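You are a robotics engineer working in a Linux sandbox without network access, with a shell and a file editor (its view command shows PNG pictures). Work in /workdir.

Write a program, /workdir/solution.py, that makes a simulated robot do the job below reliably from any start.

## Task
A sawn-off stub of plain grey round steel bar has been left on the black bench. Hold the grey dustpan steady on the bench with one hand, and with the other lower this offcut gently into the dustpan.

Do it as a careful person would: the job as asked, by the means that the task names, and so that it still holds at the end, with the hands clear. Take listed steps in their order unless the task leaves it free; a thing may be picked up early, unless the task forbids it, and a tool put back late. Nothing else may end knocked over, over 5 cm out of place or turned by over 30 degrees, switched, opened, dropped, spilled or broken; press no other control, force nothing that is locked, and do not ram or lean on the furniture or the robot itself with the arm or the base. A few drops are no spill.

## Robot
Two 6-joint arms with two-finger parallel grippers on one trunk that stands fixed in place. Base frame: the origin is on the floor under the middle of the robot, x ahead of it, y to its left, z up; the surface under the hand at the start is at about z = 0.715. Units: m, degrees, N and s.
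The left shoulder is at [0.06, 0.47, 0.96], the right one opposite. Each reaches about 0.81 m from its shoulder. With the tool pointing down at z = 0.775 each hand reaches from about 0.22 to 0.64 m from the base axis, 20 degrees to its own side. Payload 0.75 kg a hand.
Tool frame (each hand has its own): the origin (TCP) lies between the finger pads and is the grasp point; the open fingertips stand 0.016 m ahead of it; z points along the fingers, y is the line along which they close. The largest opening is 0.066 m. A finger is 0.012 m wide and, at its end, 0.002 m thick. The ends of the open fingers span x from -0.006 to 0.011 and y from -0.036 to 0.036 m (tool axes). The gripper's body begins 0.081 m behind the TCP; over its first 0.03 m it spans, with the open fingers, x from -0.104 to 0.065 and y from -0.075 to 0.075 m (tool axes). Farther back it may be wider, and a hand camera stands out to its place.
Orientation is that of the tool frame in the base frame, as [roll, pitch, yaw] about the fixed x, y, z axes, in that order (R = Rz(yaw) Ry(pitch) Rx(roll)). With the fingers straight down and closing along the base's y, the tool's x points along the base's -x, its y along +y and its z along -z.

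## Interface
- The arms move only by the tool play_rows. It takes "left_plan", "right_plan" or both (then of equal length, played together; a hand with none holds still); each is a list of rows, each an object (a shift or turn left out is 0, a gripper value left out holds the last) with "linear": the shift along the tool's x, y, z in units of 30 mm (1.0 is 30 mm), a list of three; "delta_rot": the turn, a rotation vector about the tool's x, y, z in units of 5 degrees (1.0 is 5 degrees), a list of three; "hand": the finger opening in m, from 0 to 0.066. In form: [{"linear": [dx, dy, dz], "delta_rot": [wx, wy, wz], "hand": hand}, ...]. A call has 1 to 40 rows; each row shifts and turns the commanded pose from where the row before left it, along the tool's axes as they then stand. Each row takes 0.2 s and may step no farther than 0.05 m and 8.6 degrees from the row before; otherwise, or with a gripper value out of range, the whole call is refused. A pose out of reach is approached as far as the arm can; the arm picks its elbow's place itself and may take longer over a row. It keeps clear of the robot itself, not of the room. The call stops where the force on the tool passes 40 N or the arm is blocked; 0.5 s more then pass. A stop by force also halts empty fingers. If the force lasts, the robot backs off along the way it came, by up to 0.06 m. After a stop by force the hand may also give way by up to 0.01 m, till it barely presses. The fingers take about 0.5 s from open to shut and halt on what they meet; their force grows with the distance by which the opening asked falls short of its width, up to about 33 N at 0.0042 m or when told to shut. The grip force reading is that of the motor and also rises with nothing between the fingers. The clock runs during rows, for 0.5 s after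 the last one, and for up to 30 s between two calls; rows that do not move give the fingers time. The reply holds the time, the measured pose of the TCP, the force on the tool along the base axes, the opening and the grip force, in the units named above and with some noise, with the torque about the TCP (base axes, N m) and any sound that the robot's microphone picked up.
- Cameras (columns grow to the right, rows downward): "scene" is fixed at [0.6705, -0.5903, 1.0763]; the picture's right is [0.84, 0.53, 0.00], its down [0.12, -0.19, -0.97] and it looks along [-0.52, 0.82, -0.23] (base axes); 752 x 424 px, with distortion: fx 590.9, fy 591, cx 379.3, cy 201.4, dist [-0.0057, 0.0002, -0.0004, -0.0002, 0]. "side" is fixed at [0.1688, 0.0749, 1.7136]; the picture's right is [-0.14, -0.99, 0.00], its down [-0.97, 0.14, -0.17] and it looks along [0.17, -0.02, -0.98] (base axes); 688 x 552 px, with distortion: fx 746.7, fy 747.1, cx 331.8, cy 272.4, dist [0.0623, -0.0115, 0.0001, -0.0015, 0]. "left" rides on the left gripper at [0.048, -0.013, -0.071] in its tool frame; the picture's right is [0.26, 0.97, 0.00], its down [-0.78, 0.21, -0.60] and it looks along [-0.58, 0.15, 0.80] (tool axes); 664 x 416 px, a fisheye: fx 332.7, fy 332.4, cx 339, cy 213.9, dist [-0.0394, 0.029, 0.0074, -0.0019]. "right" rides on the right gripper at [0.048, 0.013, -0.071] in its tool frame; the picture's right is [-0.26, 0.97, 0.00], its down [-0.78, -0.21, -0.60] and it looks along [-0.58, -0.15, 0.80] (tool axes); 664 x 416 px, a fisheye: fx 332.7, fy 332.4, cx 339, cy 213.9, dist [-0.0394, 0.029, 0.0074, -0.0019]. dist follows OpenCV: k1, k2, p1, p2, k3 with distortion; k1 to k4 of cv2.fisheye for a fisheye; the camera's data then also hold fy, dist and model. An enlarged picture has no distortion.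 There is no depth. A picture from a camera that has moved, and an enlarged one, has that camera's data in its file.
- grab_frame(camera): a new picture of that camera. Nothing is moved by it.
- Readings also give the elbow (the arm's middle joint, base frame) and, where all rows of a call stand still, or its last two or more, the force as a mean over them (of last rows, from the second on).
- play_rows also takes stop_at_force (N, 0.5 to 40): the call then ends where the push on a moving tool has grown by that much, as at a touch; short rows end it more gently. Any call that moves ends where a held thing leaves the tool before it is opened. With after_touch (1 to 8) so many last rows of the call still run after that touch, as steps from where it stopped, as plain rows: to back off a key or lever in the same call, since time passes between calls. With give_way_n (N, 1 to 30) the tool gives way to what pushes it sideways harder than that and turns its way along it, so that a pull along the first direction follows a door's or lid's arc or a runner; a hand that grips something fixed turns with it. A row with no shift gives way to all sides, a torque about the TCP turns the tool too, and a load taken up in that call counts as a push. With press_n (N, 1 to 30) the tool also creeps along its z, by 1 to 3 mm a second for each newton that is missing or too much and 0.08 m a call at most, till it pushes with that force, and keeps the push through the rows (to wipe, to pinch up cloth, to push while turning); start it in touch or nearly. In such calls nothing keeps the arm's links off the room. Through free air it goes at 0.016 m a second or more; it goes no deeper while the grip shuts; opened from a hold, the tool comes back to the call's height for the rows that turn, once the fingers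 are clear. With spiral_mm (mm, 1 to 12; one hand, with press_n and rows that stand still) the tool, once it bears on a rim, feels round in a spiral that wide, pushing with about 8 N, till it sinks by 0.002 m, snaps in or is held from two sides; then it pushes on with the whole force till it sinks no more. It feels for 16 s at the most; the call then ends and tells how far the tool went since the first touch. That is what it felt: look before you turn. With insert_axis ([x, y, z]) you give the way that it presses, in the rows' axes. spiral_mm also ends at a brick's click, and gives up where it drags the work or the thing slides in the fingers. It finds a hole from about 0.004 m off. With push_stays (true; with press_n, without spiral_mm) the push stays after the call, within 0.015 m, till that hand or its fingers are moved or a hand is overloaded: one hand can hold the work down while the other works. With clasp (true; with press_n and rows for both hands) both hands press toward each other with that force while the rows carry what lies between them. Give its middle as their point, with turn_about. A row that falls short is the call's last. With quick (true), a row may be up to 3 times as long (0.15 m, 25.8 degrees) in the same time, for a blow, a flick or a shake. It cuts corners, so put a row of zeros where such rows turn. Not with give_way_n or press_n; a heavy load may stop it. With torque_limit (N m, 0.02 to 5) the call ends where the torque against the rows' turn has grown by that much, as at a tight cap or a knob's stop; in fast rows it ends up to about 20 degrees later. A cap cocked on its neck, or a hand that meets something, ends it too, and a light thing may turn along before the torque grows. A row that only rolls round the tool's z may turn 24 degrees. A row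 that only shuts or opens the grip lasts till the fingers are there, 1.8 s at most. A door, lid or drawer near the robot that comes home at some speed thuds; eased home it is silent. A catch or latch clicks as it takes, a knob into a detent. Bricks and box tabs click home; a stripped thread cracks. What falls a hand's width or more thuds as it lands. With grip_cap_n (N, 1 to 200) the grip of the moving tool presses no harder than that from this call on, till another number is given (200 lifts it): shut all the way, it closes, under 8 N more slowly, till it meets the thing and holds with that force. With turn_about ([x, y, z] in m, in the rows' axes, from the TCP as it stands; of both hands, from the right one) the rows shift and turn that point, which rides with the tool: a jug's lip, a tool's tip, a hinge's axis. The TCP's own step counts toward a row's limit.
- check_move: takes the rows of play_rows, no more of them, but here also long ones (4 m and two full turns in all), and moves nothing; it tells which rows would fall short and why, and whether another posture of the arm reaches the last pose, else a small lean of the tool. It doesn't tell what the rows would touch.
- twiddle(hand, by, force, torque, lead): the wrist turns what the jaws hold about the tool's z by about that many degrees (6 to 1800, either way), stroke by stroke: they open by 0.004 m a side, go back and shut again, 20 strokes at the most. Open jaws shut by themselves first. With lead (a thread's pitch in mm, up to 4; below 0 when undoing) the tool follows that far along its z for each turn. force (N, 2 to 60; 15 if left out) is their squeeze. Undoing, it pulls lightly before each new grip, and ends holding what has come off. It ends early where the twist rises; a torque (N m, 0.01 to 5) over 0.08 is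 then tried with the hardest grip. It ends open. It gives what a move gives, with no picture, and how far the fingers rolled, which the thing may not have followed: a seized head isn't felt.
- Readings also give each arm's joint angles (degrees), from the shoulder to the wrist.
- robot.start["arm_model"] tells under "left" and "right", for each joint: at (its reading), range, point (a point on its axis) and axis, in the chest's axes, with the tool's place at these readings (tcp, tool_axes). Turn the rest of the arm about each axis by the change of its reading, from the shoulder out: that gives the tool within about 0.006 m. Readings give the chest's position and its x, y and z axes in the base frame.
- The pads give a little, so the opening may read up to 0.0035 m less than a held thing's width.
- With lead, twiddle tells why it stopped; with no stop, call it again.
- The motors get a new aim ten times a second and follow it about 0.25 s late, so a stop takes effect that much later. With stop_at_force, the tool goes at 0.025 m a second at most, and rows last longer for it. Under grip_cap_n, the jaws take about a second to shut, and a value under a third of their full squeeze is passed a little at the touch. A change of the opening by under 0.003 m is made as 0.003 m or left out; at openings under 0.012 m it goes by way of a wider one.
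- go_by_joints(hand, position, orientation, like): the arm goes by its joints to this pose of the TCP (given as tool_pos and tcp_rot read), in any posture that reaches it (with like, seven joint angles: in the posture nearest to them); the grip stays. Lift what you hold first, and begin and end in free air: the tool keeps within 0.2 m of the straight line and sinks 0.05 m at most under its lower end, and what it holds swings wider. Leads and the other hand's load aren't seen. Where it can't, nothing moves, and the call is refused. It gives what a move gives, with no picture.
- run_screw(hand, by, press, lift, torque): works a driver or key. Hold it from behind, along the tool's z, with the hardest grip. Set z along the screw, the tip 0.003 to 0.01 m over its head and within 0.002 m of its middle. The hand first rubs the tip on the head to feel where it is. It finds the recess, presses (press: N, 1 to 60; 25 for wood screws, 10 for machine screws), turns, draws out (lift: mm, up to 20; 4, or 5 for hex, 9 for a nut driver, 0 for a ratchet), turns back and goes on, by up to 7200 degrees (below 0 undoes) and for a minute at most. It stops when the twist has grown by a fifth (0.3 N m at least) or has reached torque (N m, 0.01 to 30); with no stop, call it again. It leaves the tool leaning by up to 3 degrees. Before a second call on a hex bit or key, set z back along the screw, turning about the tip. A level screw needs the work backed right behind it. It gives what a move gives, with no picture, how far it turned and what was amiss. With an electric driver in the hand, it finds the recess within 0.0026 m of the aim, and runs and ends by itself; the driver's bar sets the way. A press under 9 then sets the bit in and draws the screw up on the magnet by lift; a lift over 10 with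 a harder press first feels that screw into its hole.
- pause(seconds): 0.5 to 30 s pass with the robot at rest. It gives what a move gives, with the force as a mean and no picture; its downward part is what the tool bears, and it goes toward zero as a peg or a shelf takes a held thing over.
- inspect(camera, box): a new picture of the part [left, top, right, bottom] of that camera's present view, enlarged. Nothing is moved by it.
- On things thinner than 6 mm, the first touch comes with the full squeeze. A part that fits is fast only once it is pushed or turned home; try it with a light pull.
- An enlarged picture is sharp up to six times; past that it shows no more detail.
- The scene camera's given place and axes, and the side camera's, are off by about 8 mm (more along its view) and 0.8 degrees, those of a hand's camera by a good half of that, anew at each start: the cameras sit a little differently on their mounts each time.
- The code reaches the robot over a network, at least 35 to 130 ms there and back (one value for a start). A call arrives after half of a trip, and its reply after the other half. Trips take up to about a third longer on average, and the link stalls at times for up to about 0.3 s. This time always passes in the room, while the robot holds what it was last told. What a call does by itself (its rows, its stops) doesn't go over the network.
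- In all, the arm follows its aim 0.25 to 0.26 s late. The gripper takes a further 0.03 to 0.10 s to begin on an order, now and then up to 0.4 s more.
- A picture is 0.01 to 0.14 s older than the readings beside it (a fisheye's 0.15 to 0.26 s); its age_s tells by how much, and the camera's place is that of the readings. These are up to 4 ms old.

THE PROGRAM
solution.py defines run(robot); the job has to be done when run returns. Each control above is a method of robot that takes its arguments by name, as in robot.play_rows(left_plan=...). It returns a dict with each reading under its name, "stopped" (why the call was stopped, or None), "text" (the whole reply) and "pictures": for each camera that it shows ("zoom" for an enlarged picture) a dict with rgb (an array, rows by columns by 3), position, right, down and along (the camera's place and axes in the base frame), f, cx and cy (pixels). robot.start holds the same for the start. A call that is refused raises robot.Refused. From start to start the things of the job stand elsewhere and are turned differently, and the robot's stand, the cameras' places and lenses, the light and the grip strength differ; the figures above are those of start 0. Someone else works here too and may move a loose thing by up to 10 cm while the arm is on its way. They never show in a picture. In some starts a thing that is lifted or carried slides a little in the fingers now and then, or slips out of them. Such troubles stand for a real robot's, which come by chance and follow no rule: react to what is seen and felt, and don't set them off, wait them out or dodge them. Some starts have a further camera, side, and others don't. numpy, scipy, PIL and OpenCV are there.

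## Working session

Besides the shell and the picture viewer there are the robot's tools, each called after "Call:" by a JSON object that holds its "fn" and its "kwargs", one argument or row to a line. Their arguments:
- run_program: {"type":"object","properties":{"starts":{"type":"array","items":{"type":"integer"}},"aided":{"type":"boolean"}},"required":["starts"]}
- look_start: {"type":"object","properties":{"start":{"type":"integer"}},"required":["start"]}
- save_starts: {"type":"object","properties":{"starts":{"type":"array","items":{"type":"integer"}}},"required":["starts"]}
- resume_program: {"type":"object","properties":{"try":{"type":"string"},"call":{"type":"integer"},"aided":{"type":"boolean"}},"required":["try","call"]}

Start 0 reads:
clock: 0.0
left_tool_pos: [0.3698, 0.2886, 1.0164]
left_tcp_rot: [179.6, -0.3, 179.9]
left_wrist_force: [-0.6, 0.2, -0.7]
left_wrist_torque: [0.01, 0.0, 0.05]
left_gripper_width: 0.066
left_grasp_force: 0.0
left_joint angles: [30.4, 0.8, 0.0, 97.5, -0.2, 82.2, 30.3]
left_elbow: [0.1149, 0.438, 1.2591]
right_tool_pos: [0.3523, -0.0298, 0.962]
right_tcp_rot: [-179.2, -0.5, -180.0]
right_wrist_force: [0.9, 0.5, 0.3]
right_wrist_torque: [0.02, -0.02, 0.01]
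right_gripper_width: 0.066
right_grasp_force: 0.0
right_joint angles: [56.4, 38.1, 0.0, 51.6, 0.0, 91.4, 56.3]
right_elbow: [0.188, -0.2769, 1.16]
chest position: [-0.0002, 0.0, 0.9601]
chest axes: [[1.0, -0.0002, 0.0], [0.0002, 1.0, 0.0], [0.0, 0.0, 1.0]]
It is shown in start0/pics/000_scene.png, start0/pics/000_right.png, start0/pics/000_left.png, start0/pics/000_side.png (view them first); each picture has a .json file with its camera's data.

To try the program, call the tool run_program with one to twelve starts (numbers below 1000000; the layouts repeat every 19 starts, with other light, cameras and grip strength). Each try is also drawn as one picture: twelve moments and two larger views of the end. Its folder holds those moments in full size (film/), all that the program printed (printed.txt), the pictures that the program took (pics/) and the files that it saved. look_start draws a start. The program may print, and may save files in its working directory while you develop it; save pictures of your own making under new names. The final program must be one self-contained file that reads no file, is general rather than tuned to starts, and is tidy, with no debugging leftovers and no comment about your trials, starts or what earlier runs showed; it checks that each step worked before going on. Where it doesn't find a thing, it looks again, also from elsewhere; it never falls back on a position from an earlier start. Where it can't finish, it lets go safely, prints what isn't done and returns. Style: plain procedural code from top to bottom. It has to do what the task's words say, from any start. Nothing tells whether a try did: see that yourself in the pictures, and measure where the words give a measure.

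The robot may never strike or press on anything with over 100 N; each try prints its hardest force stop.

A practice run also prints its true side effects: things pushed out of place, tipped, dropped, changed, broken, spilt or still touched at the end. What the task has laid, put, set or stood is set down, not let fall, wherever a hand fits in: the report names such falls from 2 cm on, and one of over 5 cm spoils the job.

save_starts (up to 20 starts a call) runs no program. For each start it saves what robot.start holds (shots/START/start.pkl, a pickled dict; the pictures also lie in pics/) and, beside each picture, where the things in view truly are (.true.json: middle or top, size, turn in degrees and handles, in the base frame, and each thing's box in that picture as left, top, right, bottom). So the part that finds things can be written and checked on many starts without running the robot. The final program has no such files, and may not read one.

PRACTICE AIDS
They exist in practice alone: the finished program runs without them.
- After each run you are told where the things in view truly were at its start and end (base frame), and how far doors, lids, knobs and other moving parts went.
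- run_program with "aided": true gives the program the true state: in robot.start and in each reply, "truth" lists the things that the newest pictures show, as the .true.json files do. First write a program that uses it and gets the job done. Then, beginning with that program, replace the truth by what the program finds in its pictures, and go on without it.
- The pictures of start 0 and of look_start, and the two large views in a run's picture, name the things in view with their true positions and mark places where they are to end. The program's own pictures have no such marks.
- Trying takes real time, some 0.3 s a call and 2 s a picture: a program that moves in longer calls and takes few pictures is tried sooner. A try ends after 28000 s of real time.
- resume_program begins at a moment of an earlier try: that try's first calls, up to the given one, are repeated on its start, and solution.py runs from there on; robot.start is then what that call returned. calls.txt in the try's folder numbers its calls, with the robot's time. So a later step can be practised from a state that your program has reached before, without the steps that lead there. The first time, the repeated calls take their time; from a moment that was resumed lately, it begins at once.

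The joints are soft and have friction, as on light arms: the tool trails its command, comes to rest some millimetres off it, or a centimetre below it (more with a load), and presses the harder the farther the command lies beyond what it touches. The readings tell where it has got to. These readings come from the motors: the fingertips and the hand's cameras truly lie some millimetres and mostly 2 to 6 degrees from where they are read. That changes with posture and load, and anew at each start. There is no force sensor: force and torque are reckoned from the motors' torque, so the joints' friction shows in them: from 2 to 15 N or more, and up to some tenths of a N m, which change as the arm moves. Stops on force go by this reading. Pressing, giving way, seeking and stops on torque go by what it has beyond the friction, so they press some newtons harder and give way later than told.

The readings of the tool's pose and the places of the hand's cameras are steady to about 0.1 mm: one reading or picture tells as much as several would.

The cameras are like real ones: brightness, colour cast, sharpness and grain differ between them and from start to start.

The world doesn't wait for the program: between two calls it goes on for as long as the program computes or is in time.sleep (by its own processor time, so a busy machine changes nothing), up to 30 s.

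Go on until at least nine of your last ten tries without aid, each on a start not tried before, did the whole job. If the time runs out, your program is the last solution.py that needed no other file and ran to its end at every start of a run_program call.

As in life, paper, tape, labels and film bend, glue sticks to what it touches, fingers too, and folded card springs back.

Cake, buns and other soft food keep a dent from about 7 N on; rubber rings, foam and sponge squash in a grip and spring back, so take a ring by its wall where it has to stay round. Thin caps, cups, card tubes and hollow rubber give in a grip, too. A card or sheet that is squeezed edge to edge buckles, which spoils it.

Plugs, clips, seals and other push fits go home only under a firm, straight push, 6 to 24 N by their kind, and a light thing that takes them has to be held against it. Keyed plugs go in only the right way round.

```bash
cd /workdir && ls -laR . | head -60 && cat start0/pics/*.json | head -150
```

```text
.:
total 16
drwxr-xr-x  4 agent agent 4096 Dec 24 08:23 .
drwxr-xr-x 22 root  root  4096 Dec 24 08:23 ..
drwxr-xr-x  2 agent agent 4096 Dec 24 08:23 pics
drwxr-xr-x  3 agent agent 4096 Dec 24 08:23 start0

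./pics:
total 8
drwxr-xr-x 2 agent agent 4096 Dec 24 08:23 .
drwxr-xr-x 4 agent agent 4096 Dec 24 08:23 ..

./start0:
total 12
drwxr-xr-x 3 agent agent 4096 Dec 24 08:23 .
drwxr-xr-x 4 agent agent 4096 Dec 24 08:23 ..
drwxr-xr-x 2 agent agent 4096 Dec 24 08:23 pics

./start0/pics:
total 1692
drwxr-xr-x 2 agent agent   4096 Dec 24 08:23 .
drwxr-xr-x 3 agent agent   4096 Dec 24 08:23 ..
-rw-r--r-- 1 agent agent    273 Jan  1  1970 000_left.json
-rw-r--r-- 1 agent agent 476531 Jan  1  1970 000_left.png
-rw-r--r-- 1 agent agent    276 Jan  1  1970 000_right.json
-rw-r--r-- 1 agent agent 362766 Jan  1  1970 000_right.png
-rw-r--r-- 1 agent agent    275 Jan  1  1970 000_scene.json
-rw-r--r-- 1 agent agent 369071 Jan  1  1970 000_scene.png
-rw-r--r-- 1 agent agent    276 Jan  1  1970 000_side.json
-rw-r--r-- 1 agent agent 491476 Jan  1  1970 000_side.png
{"position": [0.3222, 0.2754, 1.0866], "right": [-0.2541, 0.9672, 0.008], "down": [0.7787, 0.1996, 0.5948], "along": [0.5737, 0.1574, -0.8038], "f": 332.7, "cx": 339.0, "cy": 213.9, "fy": 332.4, "dist": [-0.0394, 0.029, 0.0074, -0.0019], "model": "fisheye", "age_s": 0.162}{"position": [0.3044, -0.017, 1.0321], "right": [0.2552, 0.9668, -0.0152], "down": [0.7814, -0.1969, 0.5921], "along": [0.5694, -0.1629, -0.8057], "f": 332.7, "cx": 339.0, "cy": 213.9, "fy": 332.4, "dist": [-0.0394, 0.029, 0.0074, -0.0019], "model": "fisheye", "age_s": 0.228}{"position": [0.6705, -0.5903, 1.0763], "right": [0.845, 0.5348, 0.0], "down": [0.1222, -0.1931, -0.9735], "along": [-0.5207, 0.8226, -0.2285], "f": 590.9, "cx": 379.3, "cy": 201.4, "fy": 591.0, "dist": [-0.0057, 0.0002, -0.0004, -0.0002, 0], "model": "radial", "age_s": 0.1}{"position": [0.1688, 0.0749, 1.7136], "right": [-0.1408, -0.99, 0.0], "down": [-0.9748, 0.1386, -0.1748], "along": [0.1731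, -0.0246, -0.9846], "f": 746.7, "cx": 331.8, "cy": 272.4, "fy": 747.1, "dist": [0.0623, -0.0115, 0.0001, -0.0015, 0], "model": "radial", "age_s": 0.078}
```

View /workdir/start0/pics/000_scene.png

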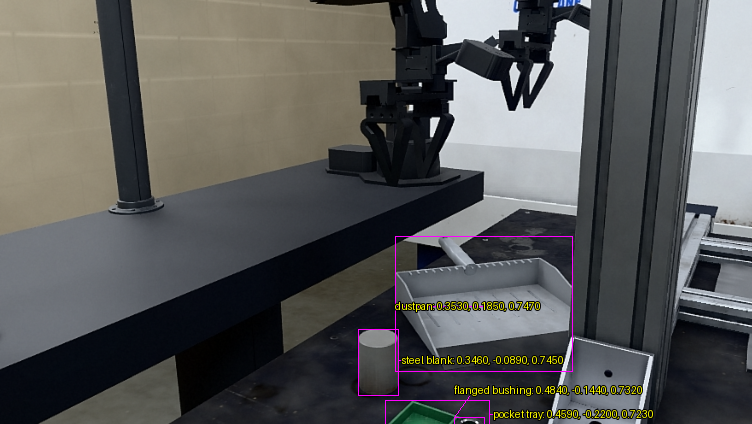

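View /workdir/start0/pics/000_right.png

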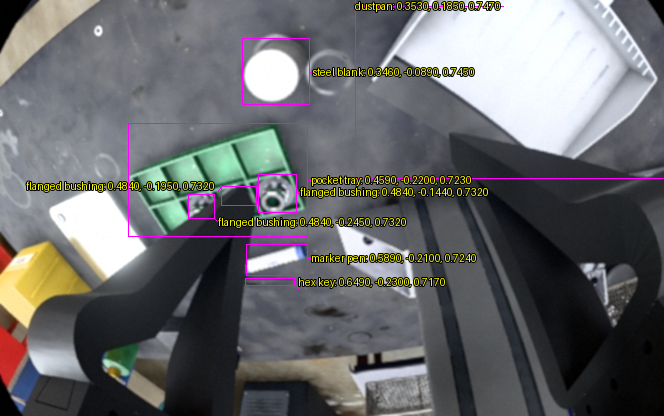

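View /workdir/start0/pics/000_left.png

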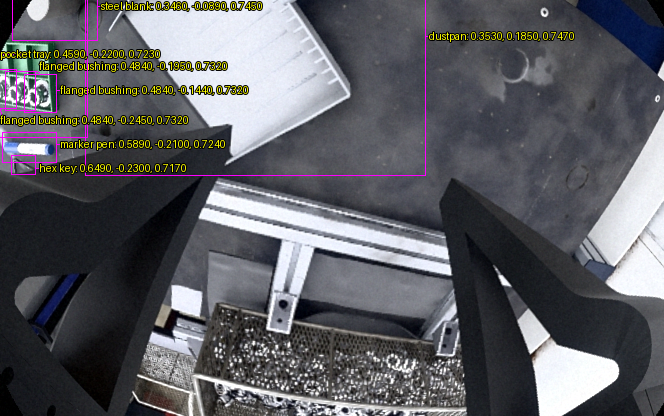

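View /workdir/start0/pics/000_side.png

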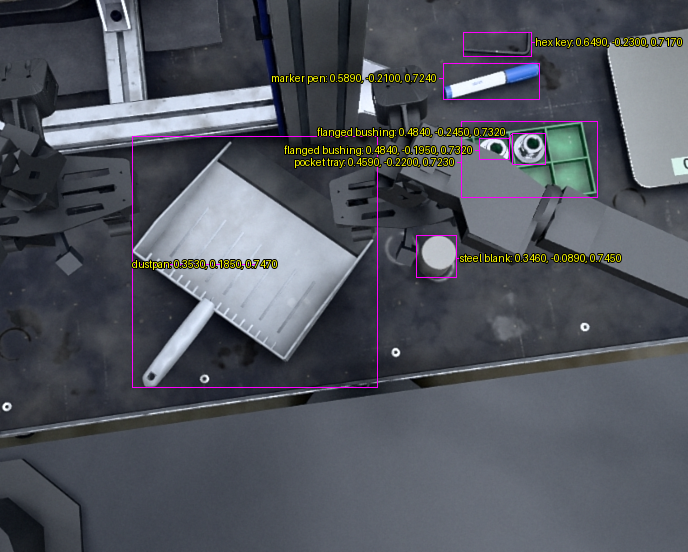

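Call:
{"fn": "save_starts", "kwargs": {
  "starts": [0,1,2,3,4,5,6,7,8,9,10,11,12,13,14,15,16,17,18,19]
}}

```text
shots/0: start.pkl, pics/000_scene.true.json, pics/000_right.true.json, pics/000_left.true.json, pics/000_side.true.json
shots/1: start.pkl, pics/000_scene.true.json, pics/000_right.true.json, pics/000_left.true.json, pics/000_side.true.json
shots/2: start.pkl, pics/000_scene.true.json, pics/000_right.true.json, pics/000_left.true.json, pics/000_side.true.json
shots/3: start.pkl, pics/000_scene.true.json, pics/000_right.true.json, pics/000_left.true.json, pics/000_side.true.json
shots/4: start.pkl, pics/000_scene.true.json, pics/000_right.true.json, pics/000_left.true.json, pics/000_side.true.json
shots/5: start.pkl, pics/000_scene.true.json, pics/000_right.true.json, pics/000_left.true.json, pics/000_side.true.json
shots/6: start.pkl, pics/000_scene.true.json, pics/000_right.true.json, pics/000_left.true.json, pics/000_side.true.json
shots/7: start.pkl, pics/000_scene.true.json, pics/000_right.true.json, pics/000_left.true.json, pics/000_side.true.json
shots/8: start.pkl, pics/000_scene.true.json, pics/000_right.true.json, pics/000_left.true.json, pics/000_side.true.json
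shots/9: start.pkl, pics/000_scene.true.json, pics/000_right.true.json, pics/000_left.true.json, pics/000_side.true.json
shots/10: start.pkl, pics/000_scene.true.json, pics/000_right.true.json, pics/000_left.true.json, pics/000_side.true.json
shots/11: start.pkl, pics/000_scene.true.json, pics/000_right.true.json, pics/000_left.true.json, pics/000_side.true.json
shots/12: start.pkl, pics/000_scene.true.json, pics/000_right.true.json, pics/000_left.true.json, pics/000_side.true.json
shots/13: start.pkl, pics/000_scene.true.json, pics/000_right.true.json, pics/000_left.true.json, pics/000_side.true.json
shots/14: start.pkl, pics/000_scene.true.json, pics/000_right.true.json, pics/000_left.true.json, pics/000_side.true.json
shots/15: start.pkl, pics/000_scene.true.json, pics/000_right.true.json, pics/000_left.true.json, pics/000_side.true.json
shots/16: start.pkl, pics/000_scene.true.json, pics/000_right.true.json, pics/000_left.true.json, pics/000_side.true.json
shots/17: start.pkl, pics/000_scene.true.json, pics/000_right.true.json, pics/000_left.true.json, pics/000_side.true.json
shots/18: start.pkl, pics/000_scene.true.json, pics/000_right.true.json, pics/000_left.true.json, pics/000_side.true.json
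shots/19: start.pkl, pics/000_scene.true.json, pics/000_right.true.json, pics/000_left.true.json, pics/000_side.true.json
```

```bash
cd /workdir && ls -R shots/0; cat shots/0/pics/000_side.true.json; echo; python3 -c "
import pickle, numpy as np
d=pickle.load(open('shots/0/start.pkl','rb'))
for k,v in d.items():
    if k=='pictures':
        for c,p in v.items():
            print(c,{a:(b.shape if hasattr(b,'shape') else b) for a,b in p.items()})
    else: print(k,repr(v))
"; nproc; free -g; python3 -c "import cv2,scipy,numpy;print(cv2.__version__,scipy.__version__,numpy.__version__)"; pip list 2>/dev/null | head -50
```

```text
shots/0:
pics
start.pkl

shots/0/pics:
000_left.json
000_left.png
000_left.true.json
000_right.json
000_right.png
000_right.true.json
000_scene.json
000_scene.png
000_scene.true.json
000_side.json
000_side.png
000_side.true.json
{"time_s": 0.0, "things": [{"name": "dustpan", "centre": [0.353, 0.185, 0.747], "size": [0.343, 0.245, 0.064], "yaw": -43.0, "tilt": 0, "foot_top_z": [0.715, 0.779], "handles": [[0.266, 0.266, 0.764]], "box": [132, 136, 377, 387]}, {"name": "steel blank", "centre": [0.346, -0.089, 0.745], "size": [0.045, 0.045, 0.06], "yaw": -3.0, "tilt": 0, "foot_top_z": [0.715, 0.775], "box": [416, 235, 456, 277]}, {"name": "flanged bushing", "centre": [0.484, -0.144, 0.732], "size": [0.044, 0.044, 0.026], "yaw": -90.0, "tilt": 0, "foot_top_z": [0.719, 0.745]}, {"name": "flanged bushing", "centre": [0.484, -0.195, 0.732], "size": [0.044, 0.044, 0.026], "yaw": -50.0, "tilt": 0, "foot_top_z": [0.719, 0.745], "box": [479, 138, 509, 159]}, {"name": "pocket tray", "centre": [0.459, -0.22, 0.723], "size": [0.205, 0.104, 0.016], "yaw": -90.0, "tilt": 0, "foot_top_z": [0.715, 0.731], "box": [461, 121, 597, 197]}, {"name": "flanged bushing",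 "centre": [0.484, -0.245, 0.732], "size": [0.044, 0.044, 0.026], "yaw": -10.0, "tilt": 0, "foot_top_z": [0.719, 0.745], "box": [512, 133, 545, 164]}, {"name": "marker pen", "centre": [0.589, -0.21, 0.724], "size": [0.135, 0.02, 0.018], "yaw": -82.0, "tilt": 0, "foot_top_z": [0.715, 0.733], "box": [443, 63, 539, 99]}, {"name": "hex key", "centre": [0.649, -0.23, 0.717], "size": [0.095, 0.036, 0.005], "yaw": -102.0, "tilt": 0, "foot_top_z": [0.715, 0.72], "handles": [[0.636, -0.218, 0.717]], "box": [463, 32, 531, 56]}]}
stopped None
text 'clock: 0.0\nleft_tool_pos: [0.3698, 0.2886, 1.0164]\nleft_tcp_rot: [179.6, -0.3, 179.9]\nleft_wrist_force: [-0.6, 0.2, -0.7]\nleft_wrist_torque: [0.01, 0.0, 0.05]\nleft_gripper_width: 0.066\nleft_grasp_force: 0.0\nleft_joint angles: [30.4, 0.8, 0.0, 97.5, -0.2, 82.2, 30.3]\nleft_elbow: [0.1149, 0.438, 1.2591]\nright_tool_pos: [0.3523, -0.0298, 0.962]\nright_tcp_rot: [-179.2, -0.5, -180.0]\nright_wrist_force: [0.9, 0.5, 0.3]\nright_wrist_torque: [0.02, -0.02, 0.01]\nright_gripper_width: 0.066\nright_grasp_force: 0.0\nright_joint angles: [56.4, 38.1, 0.0, 51.6, 0.0, 91.4, 56.3]\nright_elbow: [0.188, -0.2769, 1.16]\nchest position: [-0.0002, 0.0, 0.9601]\nchest axes: [[1.0, -0.0002, 0.0], [0.0002, 1.0, 0.0], [0.0, 0.0, 1.0]]'
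clock 0.0
left_tool_pos [0.3698, 0.2886, 1.0164]
left_tcp_rot [179.6, -0.3, 179.9]
left_wrist_force [-0.6, 0.2, -0.7]
left_wrist_torque [0.01, 0.0, 0.05]
left_gripper_width 0.066
left_grasp_force 0.0
left_joint angles [30.4, 0.8, 0.0, 97.5, -0.2, 82.2, 30.3]
left_elbow [0.1149, 0.438, 1.2591]
right_tool_pos [0.3523, -0.0298, 0.962]
right_tcp_rot [-179.2, -0.5, -180.0]
right_wrist_force [0.9, 0.5, 0.3]
right_wrist_torque [0.02, -0.02, 0.01]
right_gripper_width 0.066
right_grasp_force 0.0
right_joint angles [56.4, 38.1, 0.0, 51.6, 0.0, 91.4, 56.3]
right_elbow [0.188, -0.2769, 1.16]
chest position [-0.0002, 0.0, 0.9601]
chest axes [[1.0, -0.0002, 0.0], [0.0002, 1.0, 0.0], [0.0, 0.0, 1.0]]
scene {'position': (3,), 'right': (3,), 'down': (3,), 'along': (3,), 'f': 590.9, 'cx': 379.3, 'cy': 201.4, 'fy': 591.0, 'dist': (5,), 'model': 'radial', 'age_s': 0.1, 'rgb': (424, 752, 3)}
right {'position': (3,), 'right': (3,), 'down': (3,), 'along': (3,), 'f': 332.7, 'cx': 339.0, 'cy': 213.9, 'fy': 332.4, 'dist': (4,), 'model': 'fisheye', 'age_s': 0.228, 'rgb': (416, 664, 3)}
left {'position': (3,), 'right': (3,), 'down': (3,), 'along': (3,), 'f': 332.7, 'cx': 339.0, 'cy': 213.9, 'fy': 332.4, 'dist': (4,), 'model': 'fisheye', 'age_s': 0.162, 'rgb': (416, 664, 3)}
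side {'position': (3,), 'right': (3,), 'down': (3,), 'along': (3,), 'f': 746.7, 'cx': 331.8, 'cy': 272.4, 'fy': 747.1, 'dist': (5,), 'model': 'radial', 'age_s': 0.078, 'rgb': (552, 688, 3)}
arm_model {'left': {'at': [30.42, 0.76, 0.0, 97.5, -0.15, 82.18, 30.27], 'range': [[-175.0, 175.0], [-104.0, 70.0], [0.0, 0.0], [2.0, 178.0], [-175.0, 175.0], [-105.0, 126.0], [-175.0, 175.0]], 'point': [[0.06, 0.47, -0.048], [0.06, 0.47, 0.0], [0.06, 0.47, 0.0], [0.1148, 0.4378, 0.2992], [0.2855, 0.3376, 0.2705], [0.3708, 0.2875, 0.2561], [0.3702, 0.2881, 0.1514]], 'axis': [[0.0, 0.0, -1.0], [0.5064, 0.8623, 0.0], [0.0, 0.0, 0.0], [0.5064, 0.8623, 0.0], [-0.8534, 0.5011, 0.1436], [0.5067, 0.8621, 0.0027], [0.0053, -0.0062, 1.0]], 'slides': [False, False, False, False, False, False, False], 'tcp': [0.3698, 0.2887, 0.0564], 'tool_axes': [[-1.0, 0.0023, 0.0045], [0.0023, 1.0, 0.0062], [-0.0045, 0.0062, -1.0]]}, 'right': {'at': [56.43, 38.05, 0.0, 51.58, 0.03, 91.36, 56.34], 'range': [[-175.0, 175.0], [-104.0, 70.0], [0.0, 0.0], [2.0, 178.0], [-175.0, 175.0], [-105.0, 126.0], [-175.0, 175.0]], 'point': [[0.06, -0.47, -0.0481], [0.06, -0.47, 0.0], [0.06, -0.47, 0.0], [0.1882, -0.2769, 0.1995], [0.2988, -0.1102, 0.2008], [0.3541, -0.0269, 0.2015], [0.3531, -0.0284, 0.0967]], 'axis': [[0.0, 0.0, 1.0], [-0.8332, 0.553, 0.0], [0.0, 0.0, 0.0], [-0.8332, 0.553, 0.0], [0.553, 0.8332, 0.0065], [-0.8332, 0.553, 0.0006], [-0.01, -0.014, -0.9999]], 'slides': [False, False, False, False, False, False, False], 'tcp': [0.3522, -0.0297, 0.0018], 'tool_axes': [[-1.0, -0.0006, 0.0092], [-0.0007, 0.9999, -0.014], [-0.0092, -0.014, -0.9999]]}}
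2
               total        used        free      shared  buff/cache   available
Mem:               3           0           3           0           0           3
Swap:              0           0           0
4.12.0 1.16.1 2.3.5
```

```bash
cd /workdir && cat > summ.py <<'E'
import pickle, json, glob, sys, numpy as np
for s in map(int,sys.argv[1:]):
    d=pickle.load(open(f'shots/{s}/start.pkl','rb'))
    th={}
    seen={}
    for f in glob.glob(f'shots/{s}/pics/*.true.json'):
        c=f.split('_')[-1].split('.')[0]
        for t in json.load(open(f))['things']:
            th[(t['name'],tuple(t['centre']))]=t
            if 'box' in t: seen.setdefault(t['name'],[]).append(c)
    print('==',s,list(d['pictures']),'L',d['left_tool_pos'],'R',d['right_tool_pos'],'chest',d['chest position'])
    for (n,c),t in th.items():
        if n in('dustpan','steel blank'): print('  ',n,c,t['size'],t['yaw'],t['tilt'],t['foot_top_z'],t.get('handles'),seen.get(n))
    print('    others:',[(n,c[:2]) for (n,c) in th if n not in('dustpan','steel blank')])
E
python3 summ.py $(seq 0 19)
```

```text
== 0 ['scene', 'right', 'left', 'side'] L [0.3698, 0.2886, 1.0164] R [0.3523, -0.0298, 0.962] chest [-0.0002, 0.0, 0.9601]
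   dustpan (0.353, 0.185, 0.747) [0.343, 0.245, 0.064] -43.0 0 [0.715, 0.779] [[0.266, 0.266, 0.764]] ['side', 'scene', 'right', 'left']
   steel blank (0.346, -0.089, 0.745) [0.045, 0.045, 0.06] -3.0 0 [0.715, 0.775] None ['side', 'scene', 'right', 'left']
    others: [('flanged bushing', (0.484, -0.144)), ('flanged bushing', (0.484, -0.195)), ('pocket tray', (0.459, -0.22)), ('flanged bushing', (0.484, -0.245)), ('marker pen', (0.589, -0.21)), ('hex key', (0.649, -0.23))]
== 1 ['scene', 'right', 'left', 'side'] L [0.4029, 0.3272, 1.0312] R [0.3455, -0.0766, 1.0357] chest [0.0002, 0.0001, 0.9601]
   dustpan (0.355, 0.111, 0.747) [0.343, 0.245, 0.064] 72.0 0 [0.715, 0.779] [[0.32, -0.002, 0.764]] ['side', 'scene', 'right', 'left']
   steel blank (0.276, -0.168, 0.745) [0.045, 0.045, 0.06] 171.0 0 [0.715, 0.775] None ['side', 'scene', 'right', 'left']
    others: [('flanged bushing', (0.545, -0.133)), ('flanged bushing', (0.545, -0.184)), ('pocket tray', (0.52, -0.209)), ('flanged bushing', (0.545, -0.234))]
== 2 ['scene', 'right', 'left', 'side'] L [0.3039, 0.1823, 1.0884] R [0.2738, -0.0954, 1.0646] chest [-0.0002, -0.0001, 0.96]
   dustpan (0.377, 0.148, 0.747) [0.343, 0.245, 0.064] -164.0 0 [0.715, 0.779] [[0.491, 0.181, 0.764]] ['side', 'scene', 'right', 'left']
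   steel blank (0.261, -0.292, 0.745) [0.045, 0.045, 0.06] 109.0 0 [0.715, 0.775] None ['side', 'scene', 'right', 'left']
    others: [('flanged bushing', (0.465, -0.144)), ('flanged bushing', (0.465, -0.195)), ('pocket tray', (0.44, -0.22)), ('flanged bushing', (0.465, -0.245))]
== 3 ['scene', 'right', 'left', 'side'] L [0.3091, 0.1737, 1.0767] R [0.2704, -0.1048, 1.0694] chest [-0.0001, -0.0001, 0.9601]
   dustpan (0.35, 0.123, 0.747) [0.343, 0.245, 0.064] -143.0 0 [0.715, 0.779] [[0.445, 0.194, 0.764]] ['side', 'scene', 'right', 'left']
   steel blank (0.3, -0.229, 0.745) [0.045, 0.045, 0.06] 78.0 0 [0.715, 0.775] None ['side', 'scene', 'right', 'left']
    others: [('flanged bushing', (0.511, -0.144)), ('pocket tray', (0.486, -0.22)), ('flanged bushing', (0.511, -0.195)), ('flanged bushing', (0.511, -0.245))]
== 4 ['scene', 'right', 'left', 'side'] L [0.4334, 0.4054, 1.0753] R [0.3518, -0.0322, 0.9624] chest [0.0002, 0.0001, 0.96]
   dustpan (0.352, 0.231, 0.747) [0.343, 0.245, 0.064] 176.0 0 [0.715, 0.779] [[0.47, 0.223, 0.764]] ['side', 'scene', 'right', 'left']
   steel blank (0.261, -0.244, 0.745) [0.045, 0.045, 0.06] 40.0 0 [0.715, 0.775] None ['side', 'scene', 'right']
    others: [('flanged bushing', (0.464, -0.094)), ('flanged bushing', (0.464, -0.145)), ('pocket tray', (0.439, -0.17)), ('flanged bushing', (0.464, -0.195)), ('marker pen', (0.569, -0.16)), ('hex key', (0.629, -0.18))]
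== 5 ['scene', 'right', 'left', 'side'] L [0.3281, 0.1337, 1.0351] R [0.3332, -0.12, 1.0134] chest [-0.0001, -0.0001, 0.9599]
   dustpan (0.318, 0.07, 0.747) [0.343, 0.245, 0.064] 93.0 0 [0.715, 0.779] [[0.324, -0.048, 0.764]] ['side', 'scene', 'right', 'left']
   steel blank (0.327, -0.28, 0.745) [0.045, 0.045, 0.06] -118.0 0 [0.715, 0.775] None ['side', 'scene', 'right', 'left']
    others: [('flanged bushing', (0.545, -0.177)), ('flanged bushing', (0.545, -0.228)), ('pocket tray', (0.52, -0.253)), ('flanged bushing', (0.545, -0.278)), ('marker pen', (0.65, -0.243))]
== 6 ['scene', 'right', 'left', 'side'] L [0.3434, 0.2397, 1.089] R [0.3414, -0.093, 0.9877] chest [0.0001, 0.0, 0.9601]
   dustpan (0.333, 0.083, 0.747) [0.343, 0.245, 0.064] 68.0 0 [0.715, 0.779] [[0.289, -0.027, 0.764]] ['side', 'scene', 'right', 'left']
   steel blank (0.249, -0.179, 0.745) [0.045, 0.045, 0.06] -58.0 0 [0.715, 0.775] None ['side', 'scene', 'right', 'left']
    others: [('flanged bushing', (0.545, -0.179)), ('flanged bushing', (0.545, -0.23)), ('pocket tray', (0.52, -0.255)), ('flanged bushing', (0.545, -0.28)), ('marker pen', (0.65, -0.245))]
== 7 ['scene', 'right', 'left', 'side'] L [0.3313, 0.1268, 1.0485] R [0.3357, -0.1127, 1.0528] chest [-0.0, -0.0, 0.96]
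   dustpan (0.374, 0.157, 0.747) [0.343, 0.245, 0.064] -84.0 0 [0.715, 0.779] [[0.363, 0.275, 0.764]] ['side', 'scene', 'right', 'left']
   steel blank (0.339, -0.281, 0.745) [0.045, 0.045, 0.06] 60.0 0 [0.715, 0.775] None ['side', 'scene', 'right', 'left']
    others: [('flanged bushing', (0.53, -0.144)), ('flanged bushing', (0.53, -0.195)), ('pocket tray', (0.505, -0.22)), ('flanged bushing', (0.53, -0.245))]
== 8 ['scene', 'right', 'left', 'side'] L [0.3616, 0.2095, 0.9849] R [0.3459, -0.0753, 1.0327] chest [-0.0001, -0.0, 0.9598]
   dustpan (0.366, 0.185, 0.747) [0.343, 0.245, 0.064] -68.0 0 [0.715, 0.779] [[0.322, 0.295, 0.764]] ['side', 'scene', 'right', 'left']
   steel blank (0.232, -0.153, 0.745) [0.045, 0.045, 0.06] 79.0 0 [0.715, 0.775] None ['side', 'scene', 'right', 'left']
    others: [('flanged bushing', (0.465, -0.194)), ('flanged bushing', (0.465, -0.245)), ('pocket tray', (0.44, -0.27)), ('flanged bushing', (0.465, -0.295)), ('marker pen', (0.57, -0.26))]
== 9 ['scene', 'right', 'left', 'side'] L [0.4273, 0.3328, 1.034] R [0.3492, -0.0573, 0.9998] chest [-0.0, 0.0001, 0.96]
   dustpan (0.41, 0.216, 0.747) [0.343, 0.245, 0.064] -97.0 0 [0.715, 0.779] [[0.423, 0.334, 0.764]] ['side', 'scene', 'right', 'left']
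   steel blank (0.307, -0.156, 0.745) [0.045, 0.045, 0.06] 56.0 0 [0.715, 0.775] None ['side', 'scene', 'right']
    others: [('flanged bushing', (0.491, -0.094)), ('flanged bushing', (0.491, -0.145)), ('pocket tray', (0.466, -0.17)), ('flanged bushing', (0.491, -0.195)), ('marker pen', (0.596, -0.16)), ('hex key', (0.656, -0.18)), ('flanged bushing', (0.805, 0.317)), ('drip mat', (0.705, 0.492))]
== 10 ['scene', 'right', 'left', 'side'] L [0.3193, 0.2704, 1.0678] R [0.3452, -0.0755, 0.9638] chest [0.0, 0.0001, 0.9601]
   dustpan (0.382, 0.124, 0.747) [0.343, 0.245, 0.064] 113.0 0 [0.715, 0.779] [[0.428, 0.014, 0.764]] ['side', 'scene', 'right', 'left']
   steel blank (0.307, -0.176, 0.745) [0.045, 0.045, 0.06] 81.0 0 [0.715, 0.775] None ['side', 'scene', 'right', 'left']
    others: [('flanged bushing', (0.479, -0.144)), ('flanged bushing', (0.479, -0.195)), ('pocket tray', (0.454, -0.22)), ('flanged bushing', (0.479, -0.245)), ('marker pen', (0.584, -0.21)), ('hex key', (0.644, -0.23))]
== 11 ['scene', 'right', 'left', 'side'] L [0.3995, 0.3133, 1.0159] R [0.3397, -0.0987, 1.0297] chest [0.0001, -0.0001, 0.96]
   dustpan (0.368, 0.14, 0.747) [0.343, 0.245, 0.064] 152.0 0 [0.715, 0.779] [[0.473, 0.084, 0.764]] ['side', 'scene', 'right', 'left']
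   steel blank (0.267, -0.193, 0.745) [0.045, 0.045, 0.06] 72.0 0 [0.715, 0.775] None ['side', 'scene', 'right']
    others: [('flanged bushing', (0.499, -0.194)), ('flanged bushing', (0.499, -0.245)), ('pocket tray', (0.474, -0.27)), ('drip mat', (0.705, 0.392)), ('marker pen', (0.604, -0.26))]
== 12 ['scene', 'right', 'left', 'side'] L [0.3502, 0.3729, 1.0021] R [0.3509, -0.0451, 1.0232] chest [0.0001, 0.0001, 0.96]
   dustpan (0.302, 0.17, 0.747) [0.343, 0.245, 0.064] 136.0 0 [0.715, 0.779] [[0.388, 0.088, 0.764]] ['side', 'scene', 'right', 'left']
   steel blank (0.257, -0.167, 0.745) [0.045, 0.045, 0.06] 64.0 0 [0.715, 0.775] None ['side', 'scene', 'right']
    others: [('flanged bushing', (0.418, -0.144)), ('flanged bushing', (0.418, -0.195)), ('pocket tray', (0.393, -0.22)), ('flanged bushing', (0.418, -0.245)), ('marker pen', (0.523, -0.21)), ('hex key', (0.583, -0.23)), ('drip mat', (0.655, 0.442))]
== 13 ['scene', 'right', 'left', 'side'] L [0.3513, 0.0425, 0.9631] R [0.2559, -0.2455, 1.0596] chest [-0.0001, -0.0002, 0.9601]
   dustpan (0.355, -0.087, 0.747) [0.343, 0.245, 0.064] 128.0 0 [0.715, 0.779] [[0.428, -0.181, 0.764]] ['side', 'scene', 'right', 'left']
   steel blank (0.215, -0.281, 0.745) [0.045, 0.045, 0.06] -152.0 0 [0.715, 0.775] None ['side', 'scene', 'right', 'left']
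    others: [('flanged bushing', (0.217, -0.421)), ('flanged bushing', (0.181, -0.457)), ('pocket tray', (0.146, -0.457)), ('flanged bushing', (0.146, -0.492)), ('marker pen', (0.245, -0.542))]
== 14 ['scene', 'right', 'left', 'side'] L [0.3645, 0.2044, 1.0488] R [0.2851, -0.0528, 1.0407] chest [0.0001, 0.0, 0.9601]
   dustpan (0.349, 0.178, 0.747) [0.343, 0.245, 0.064] -141.0 0 [0.715, 0.779] [[0.441, 0.253, 0.764]] ['side', 'scene', 'right', 'left']
   steel blank (0.321, -0.234, 0.745) [0.045, 0.045, 0.06] 170.0 0 [0.715, 0.775] None ['side', 'scene', 'right', 'left']
    others: [('flanged bushing', (0.511, -0.194)), ('flanged bushing', (0.511, -0.245)), ('pocket tray', (0.486, -0.27))]
== 15 ['scene', 'right', 'left', 'side'] L [0.4443, 0.3062, 1.0312] R [0.2819, -0.0691, 1.071] chest [0.0, 0.0, 0.9599]
   dustpan (0.42, 0.08, 0.747) [0.343, 0.245, 0.064] 80.0 0 [0.715, 0.779] [[0.4, -0.037, 0.764]] ['side', 'scene', 'right', 'left']
   steel blank (0.392, -0.174, 0.745) [0.045, 0.045, 0.06] 33.0 0 [0.715, 0.775] None ['side', 'scene', 'right', 'left']
    others: [('flanged bushing', (0.517, -0.194)), ('drip mat', (0.755, 0.392))]
== 16 ['scene', 'right', 'left', 'side'] L [0.3242, 0.1421, 1.014] R [0.3284, -0.1329, 1.0547] chest [0.0, -0.0001, 0.96]
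   dustpan (0.341, 0.153, 0.747) [0.343, 0.245, 0.064] -76.0 0 [0.715, 0.779] [[0.311, 0.268, 0.764]] ['side', 'scene', 'right', 'left']
   steel blank (0.295, -0.241, 0.745) [0.045, 0.045, 0.06] 76.0 0 [0.715, 0.775] None ['side', 'scene', 'right', 'left']
    others: [('pocket tray', (0.465, -0.17)), ('flanged bushing', (0.49, -0.145)), ('flanged bushing', (0.49, -0.094)), ('flanged bushing', (0.49, -0.195)), ('marker pen', (0.595, -0.16))]
== 17 ['scene', 'right', 'left', 'side'] L [0.3084, 0.175, 1.0711] R [0.2831, -0.0629, 1.0438] chest [-0.0, 0.0, 0.9599]
   dustpan (0.369, 0.173, 0.747) [0.343, 0.245, 0.064] -99.0 0 [0.715, 0.779] [[0.387, 0.29, 0.764]] ['side', 'scene', 'right', 'left']
   steel blank (0.229, -0.195, 0.745) [0.045, 0.045, 0.06] -36.0 0 [0.715, 0.775] None ['side', 'scene', 'right', 'left']
    others: [('flanged bushing', (0.489, -0.144)), ('flanged bushing', (0.489, -0.195)), ('pocket tray', (0.464, -0.22)), ('flanged bushing', (0.489, -0.245))]
== 18 ['scene', 'right', 'left', 'side'] L [0.2671, 0.1132, 1.0668] R [0.336, -0.1113, 1.0132] chest [-0.0002, -0.0001, 0.96]
   dustpan (0.445, 0.081, 0.747) [0.343, 0.245, 0.064] 131.0 0 [0.715, 0.779] [[0.522, -0.009, 0.764]] ['side', 'scene', 'right', 'left']
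   steel blank (0.273, -0.311, 0.745) [0.045, 0.045, 0.06] -99.0 0 [0.715, 0.775] None ['side', 'scene', 'right', 'left']
    others: [('flanged bushing', (0.549, -0.194)), ('flanged bushing', (0.549, -0.245)), ('pocket tray', (0.524, -0.27)), ('flanged bushing', (0.549, -0.295))]
== 19 ['scene', 'right', 'left', 'side'] L [0.3699, 0.2661, 1.0313] R [0.3523, -0.0302, 0.9617] chest [0.0001, -0.0, 0.96]
   dustpan (0.353, 0.185, 0.747) [0.343, 0.245, 0.064] -43.0 0 [0.715, 0.779] [[0.266, 0.266, 0.764]] ['side', 'scene', 'right', 'left']
   steel blank (0.346, -0.089, 0.745) [0.045, 0.045, 0.06] -3.0 0 [0.715, 0.775] None ['side', 'scene', 'right', 'left']
    others: [('flanged bushing', (0.484, -0.144)), ('flanged bushing', (0.484, -0.195)), ('pocket tray', (0.459, -0.22)), ('flanged bushing', (0.484, -0.245)), ('marker pen', (0.589, -0.21)), ('hex key', (0.649, -0.23))]
```

```bash
cd /workdir && mkdir -p v && cat > mont.py <<'E'
import cv2, numpy as np, sys
def mont(ims,cols,w,names=None):
    out=[]
    h=int(round(ims[0].shape[0]*w/ims[0].shape[1]))
    for i,im in enumerate(ims):
        im=cv2.resize(im,(w,h),interpolation=cv2.INTER_AREA)
        if names: cv2.putText(im,str(names[i]),(5,18),0,0.6,(0,255,255),2)
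        out.append(im)
    while len(out)%cols: out.append(np.zeros_like(out[0]))
    return np.vstack([np.hstack(out[i:i+cols]) for i in range(0,len(out),cols)])
if __name__=='__main__':
    o,cols,w=sys.argv[1],int(sys.argv[2]),int(sys.argv[3])
    fs=sys.argv[4:]
    cv2.imwrite(o,mont([cv2.imread(f) for f in fs],cols,w,[f.replace('shots/','').replace('/pics/',' ').replace('.png','')[-24:] for f in fs]))
E
for c in side scene left right; do python3 mont.py v/$c.jpg 5 400 $(for i in $(seq 0 19); do echo shots/$i/pics/000_$c.png; done); done
```

```text
(no output)
```

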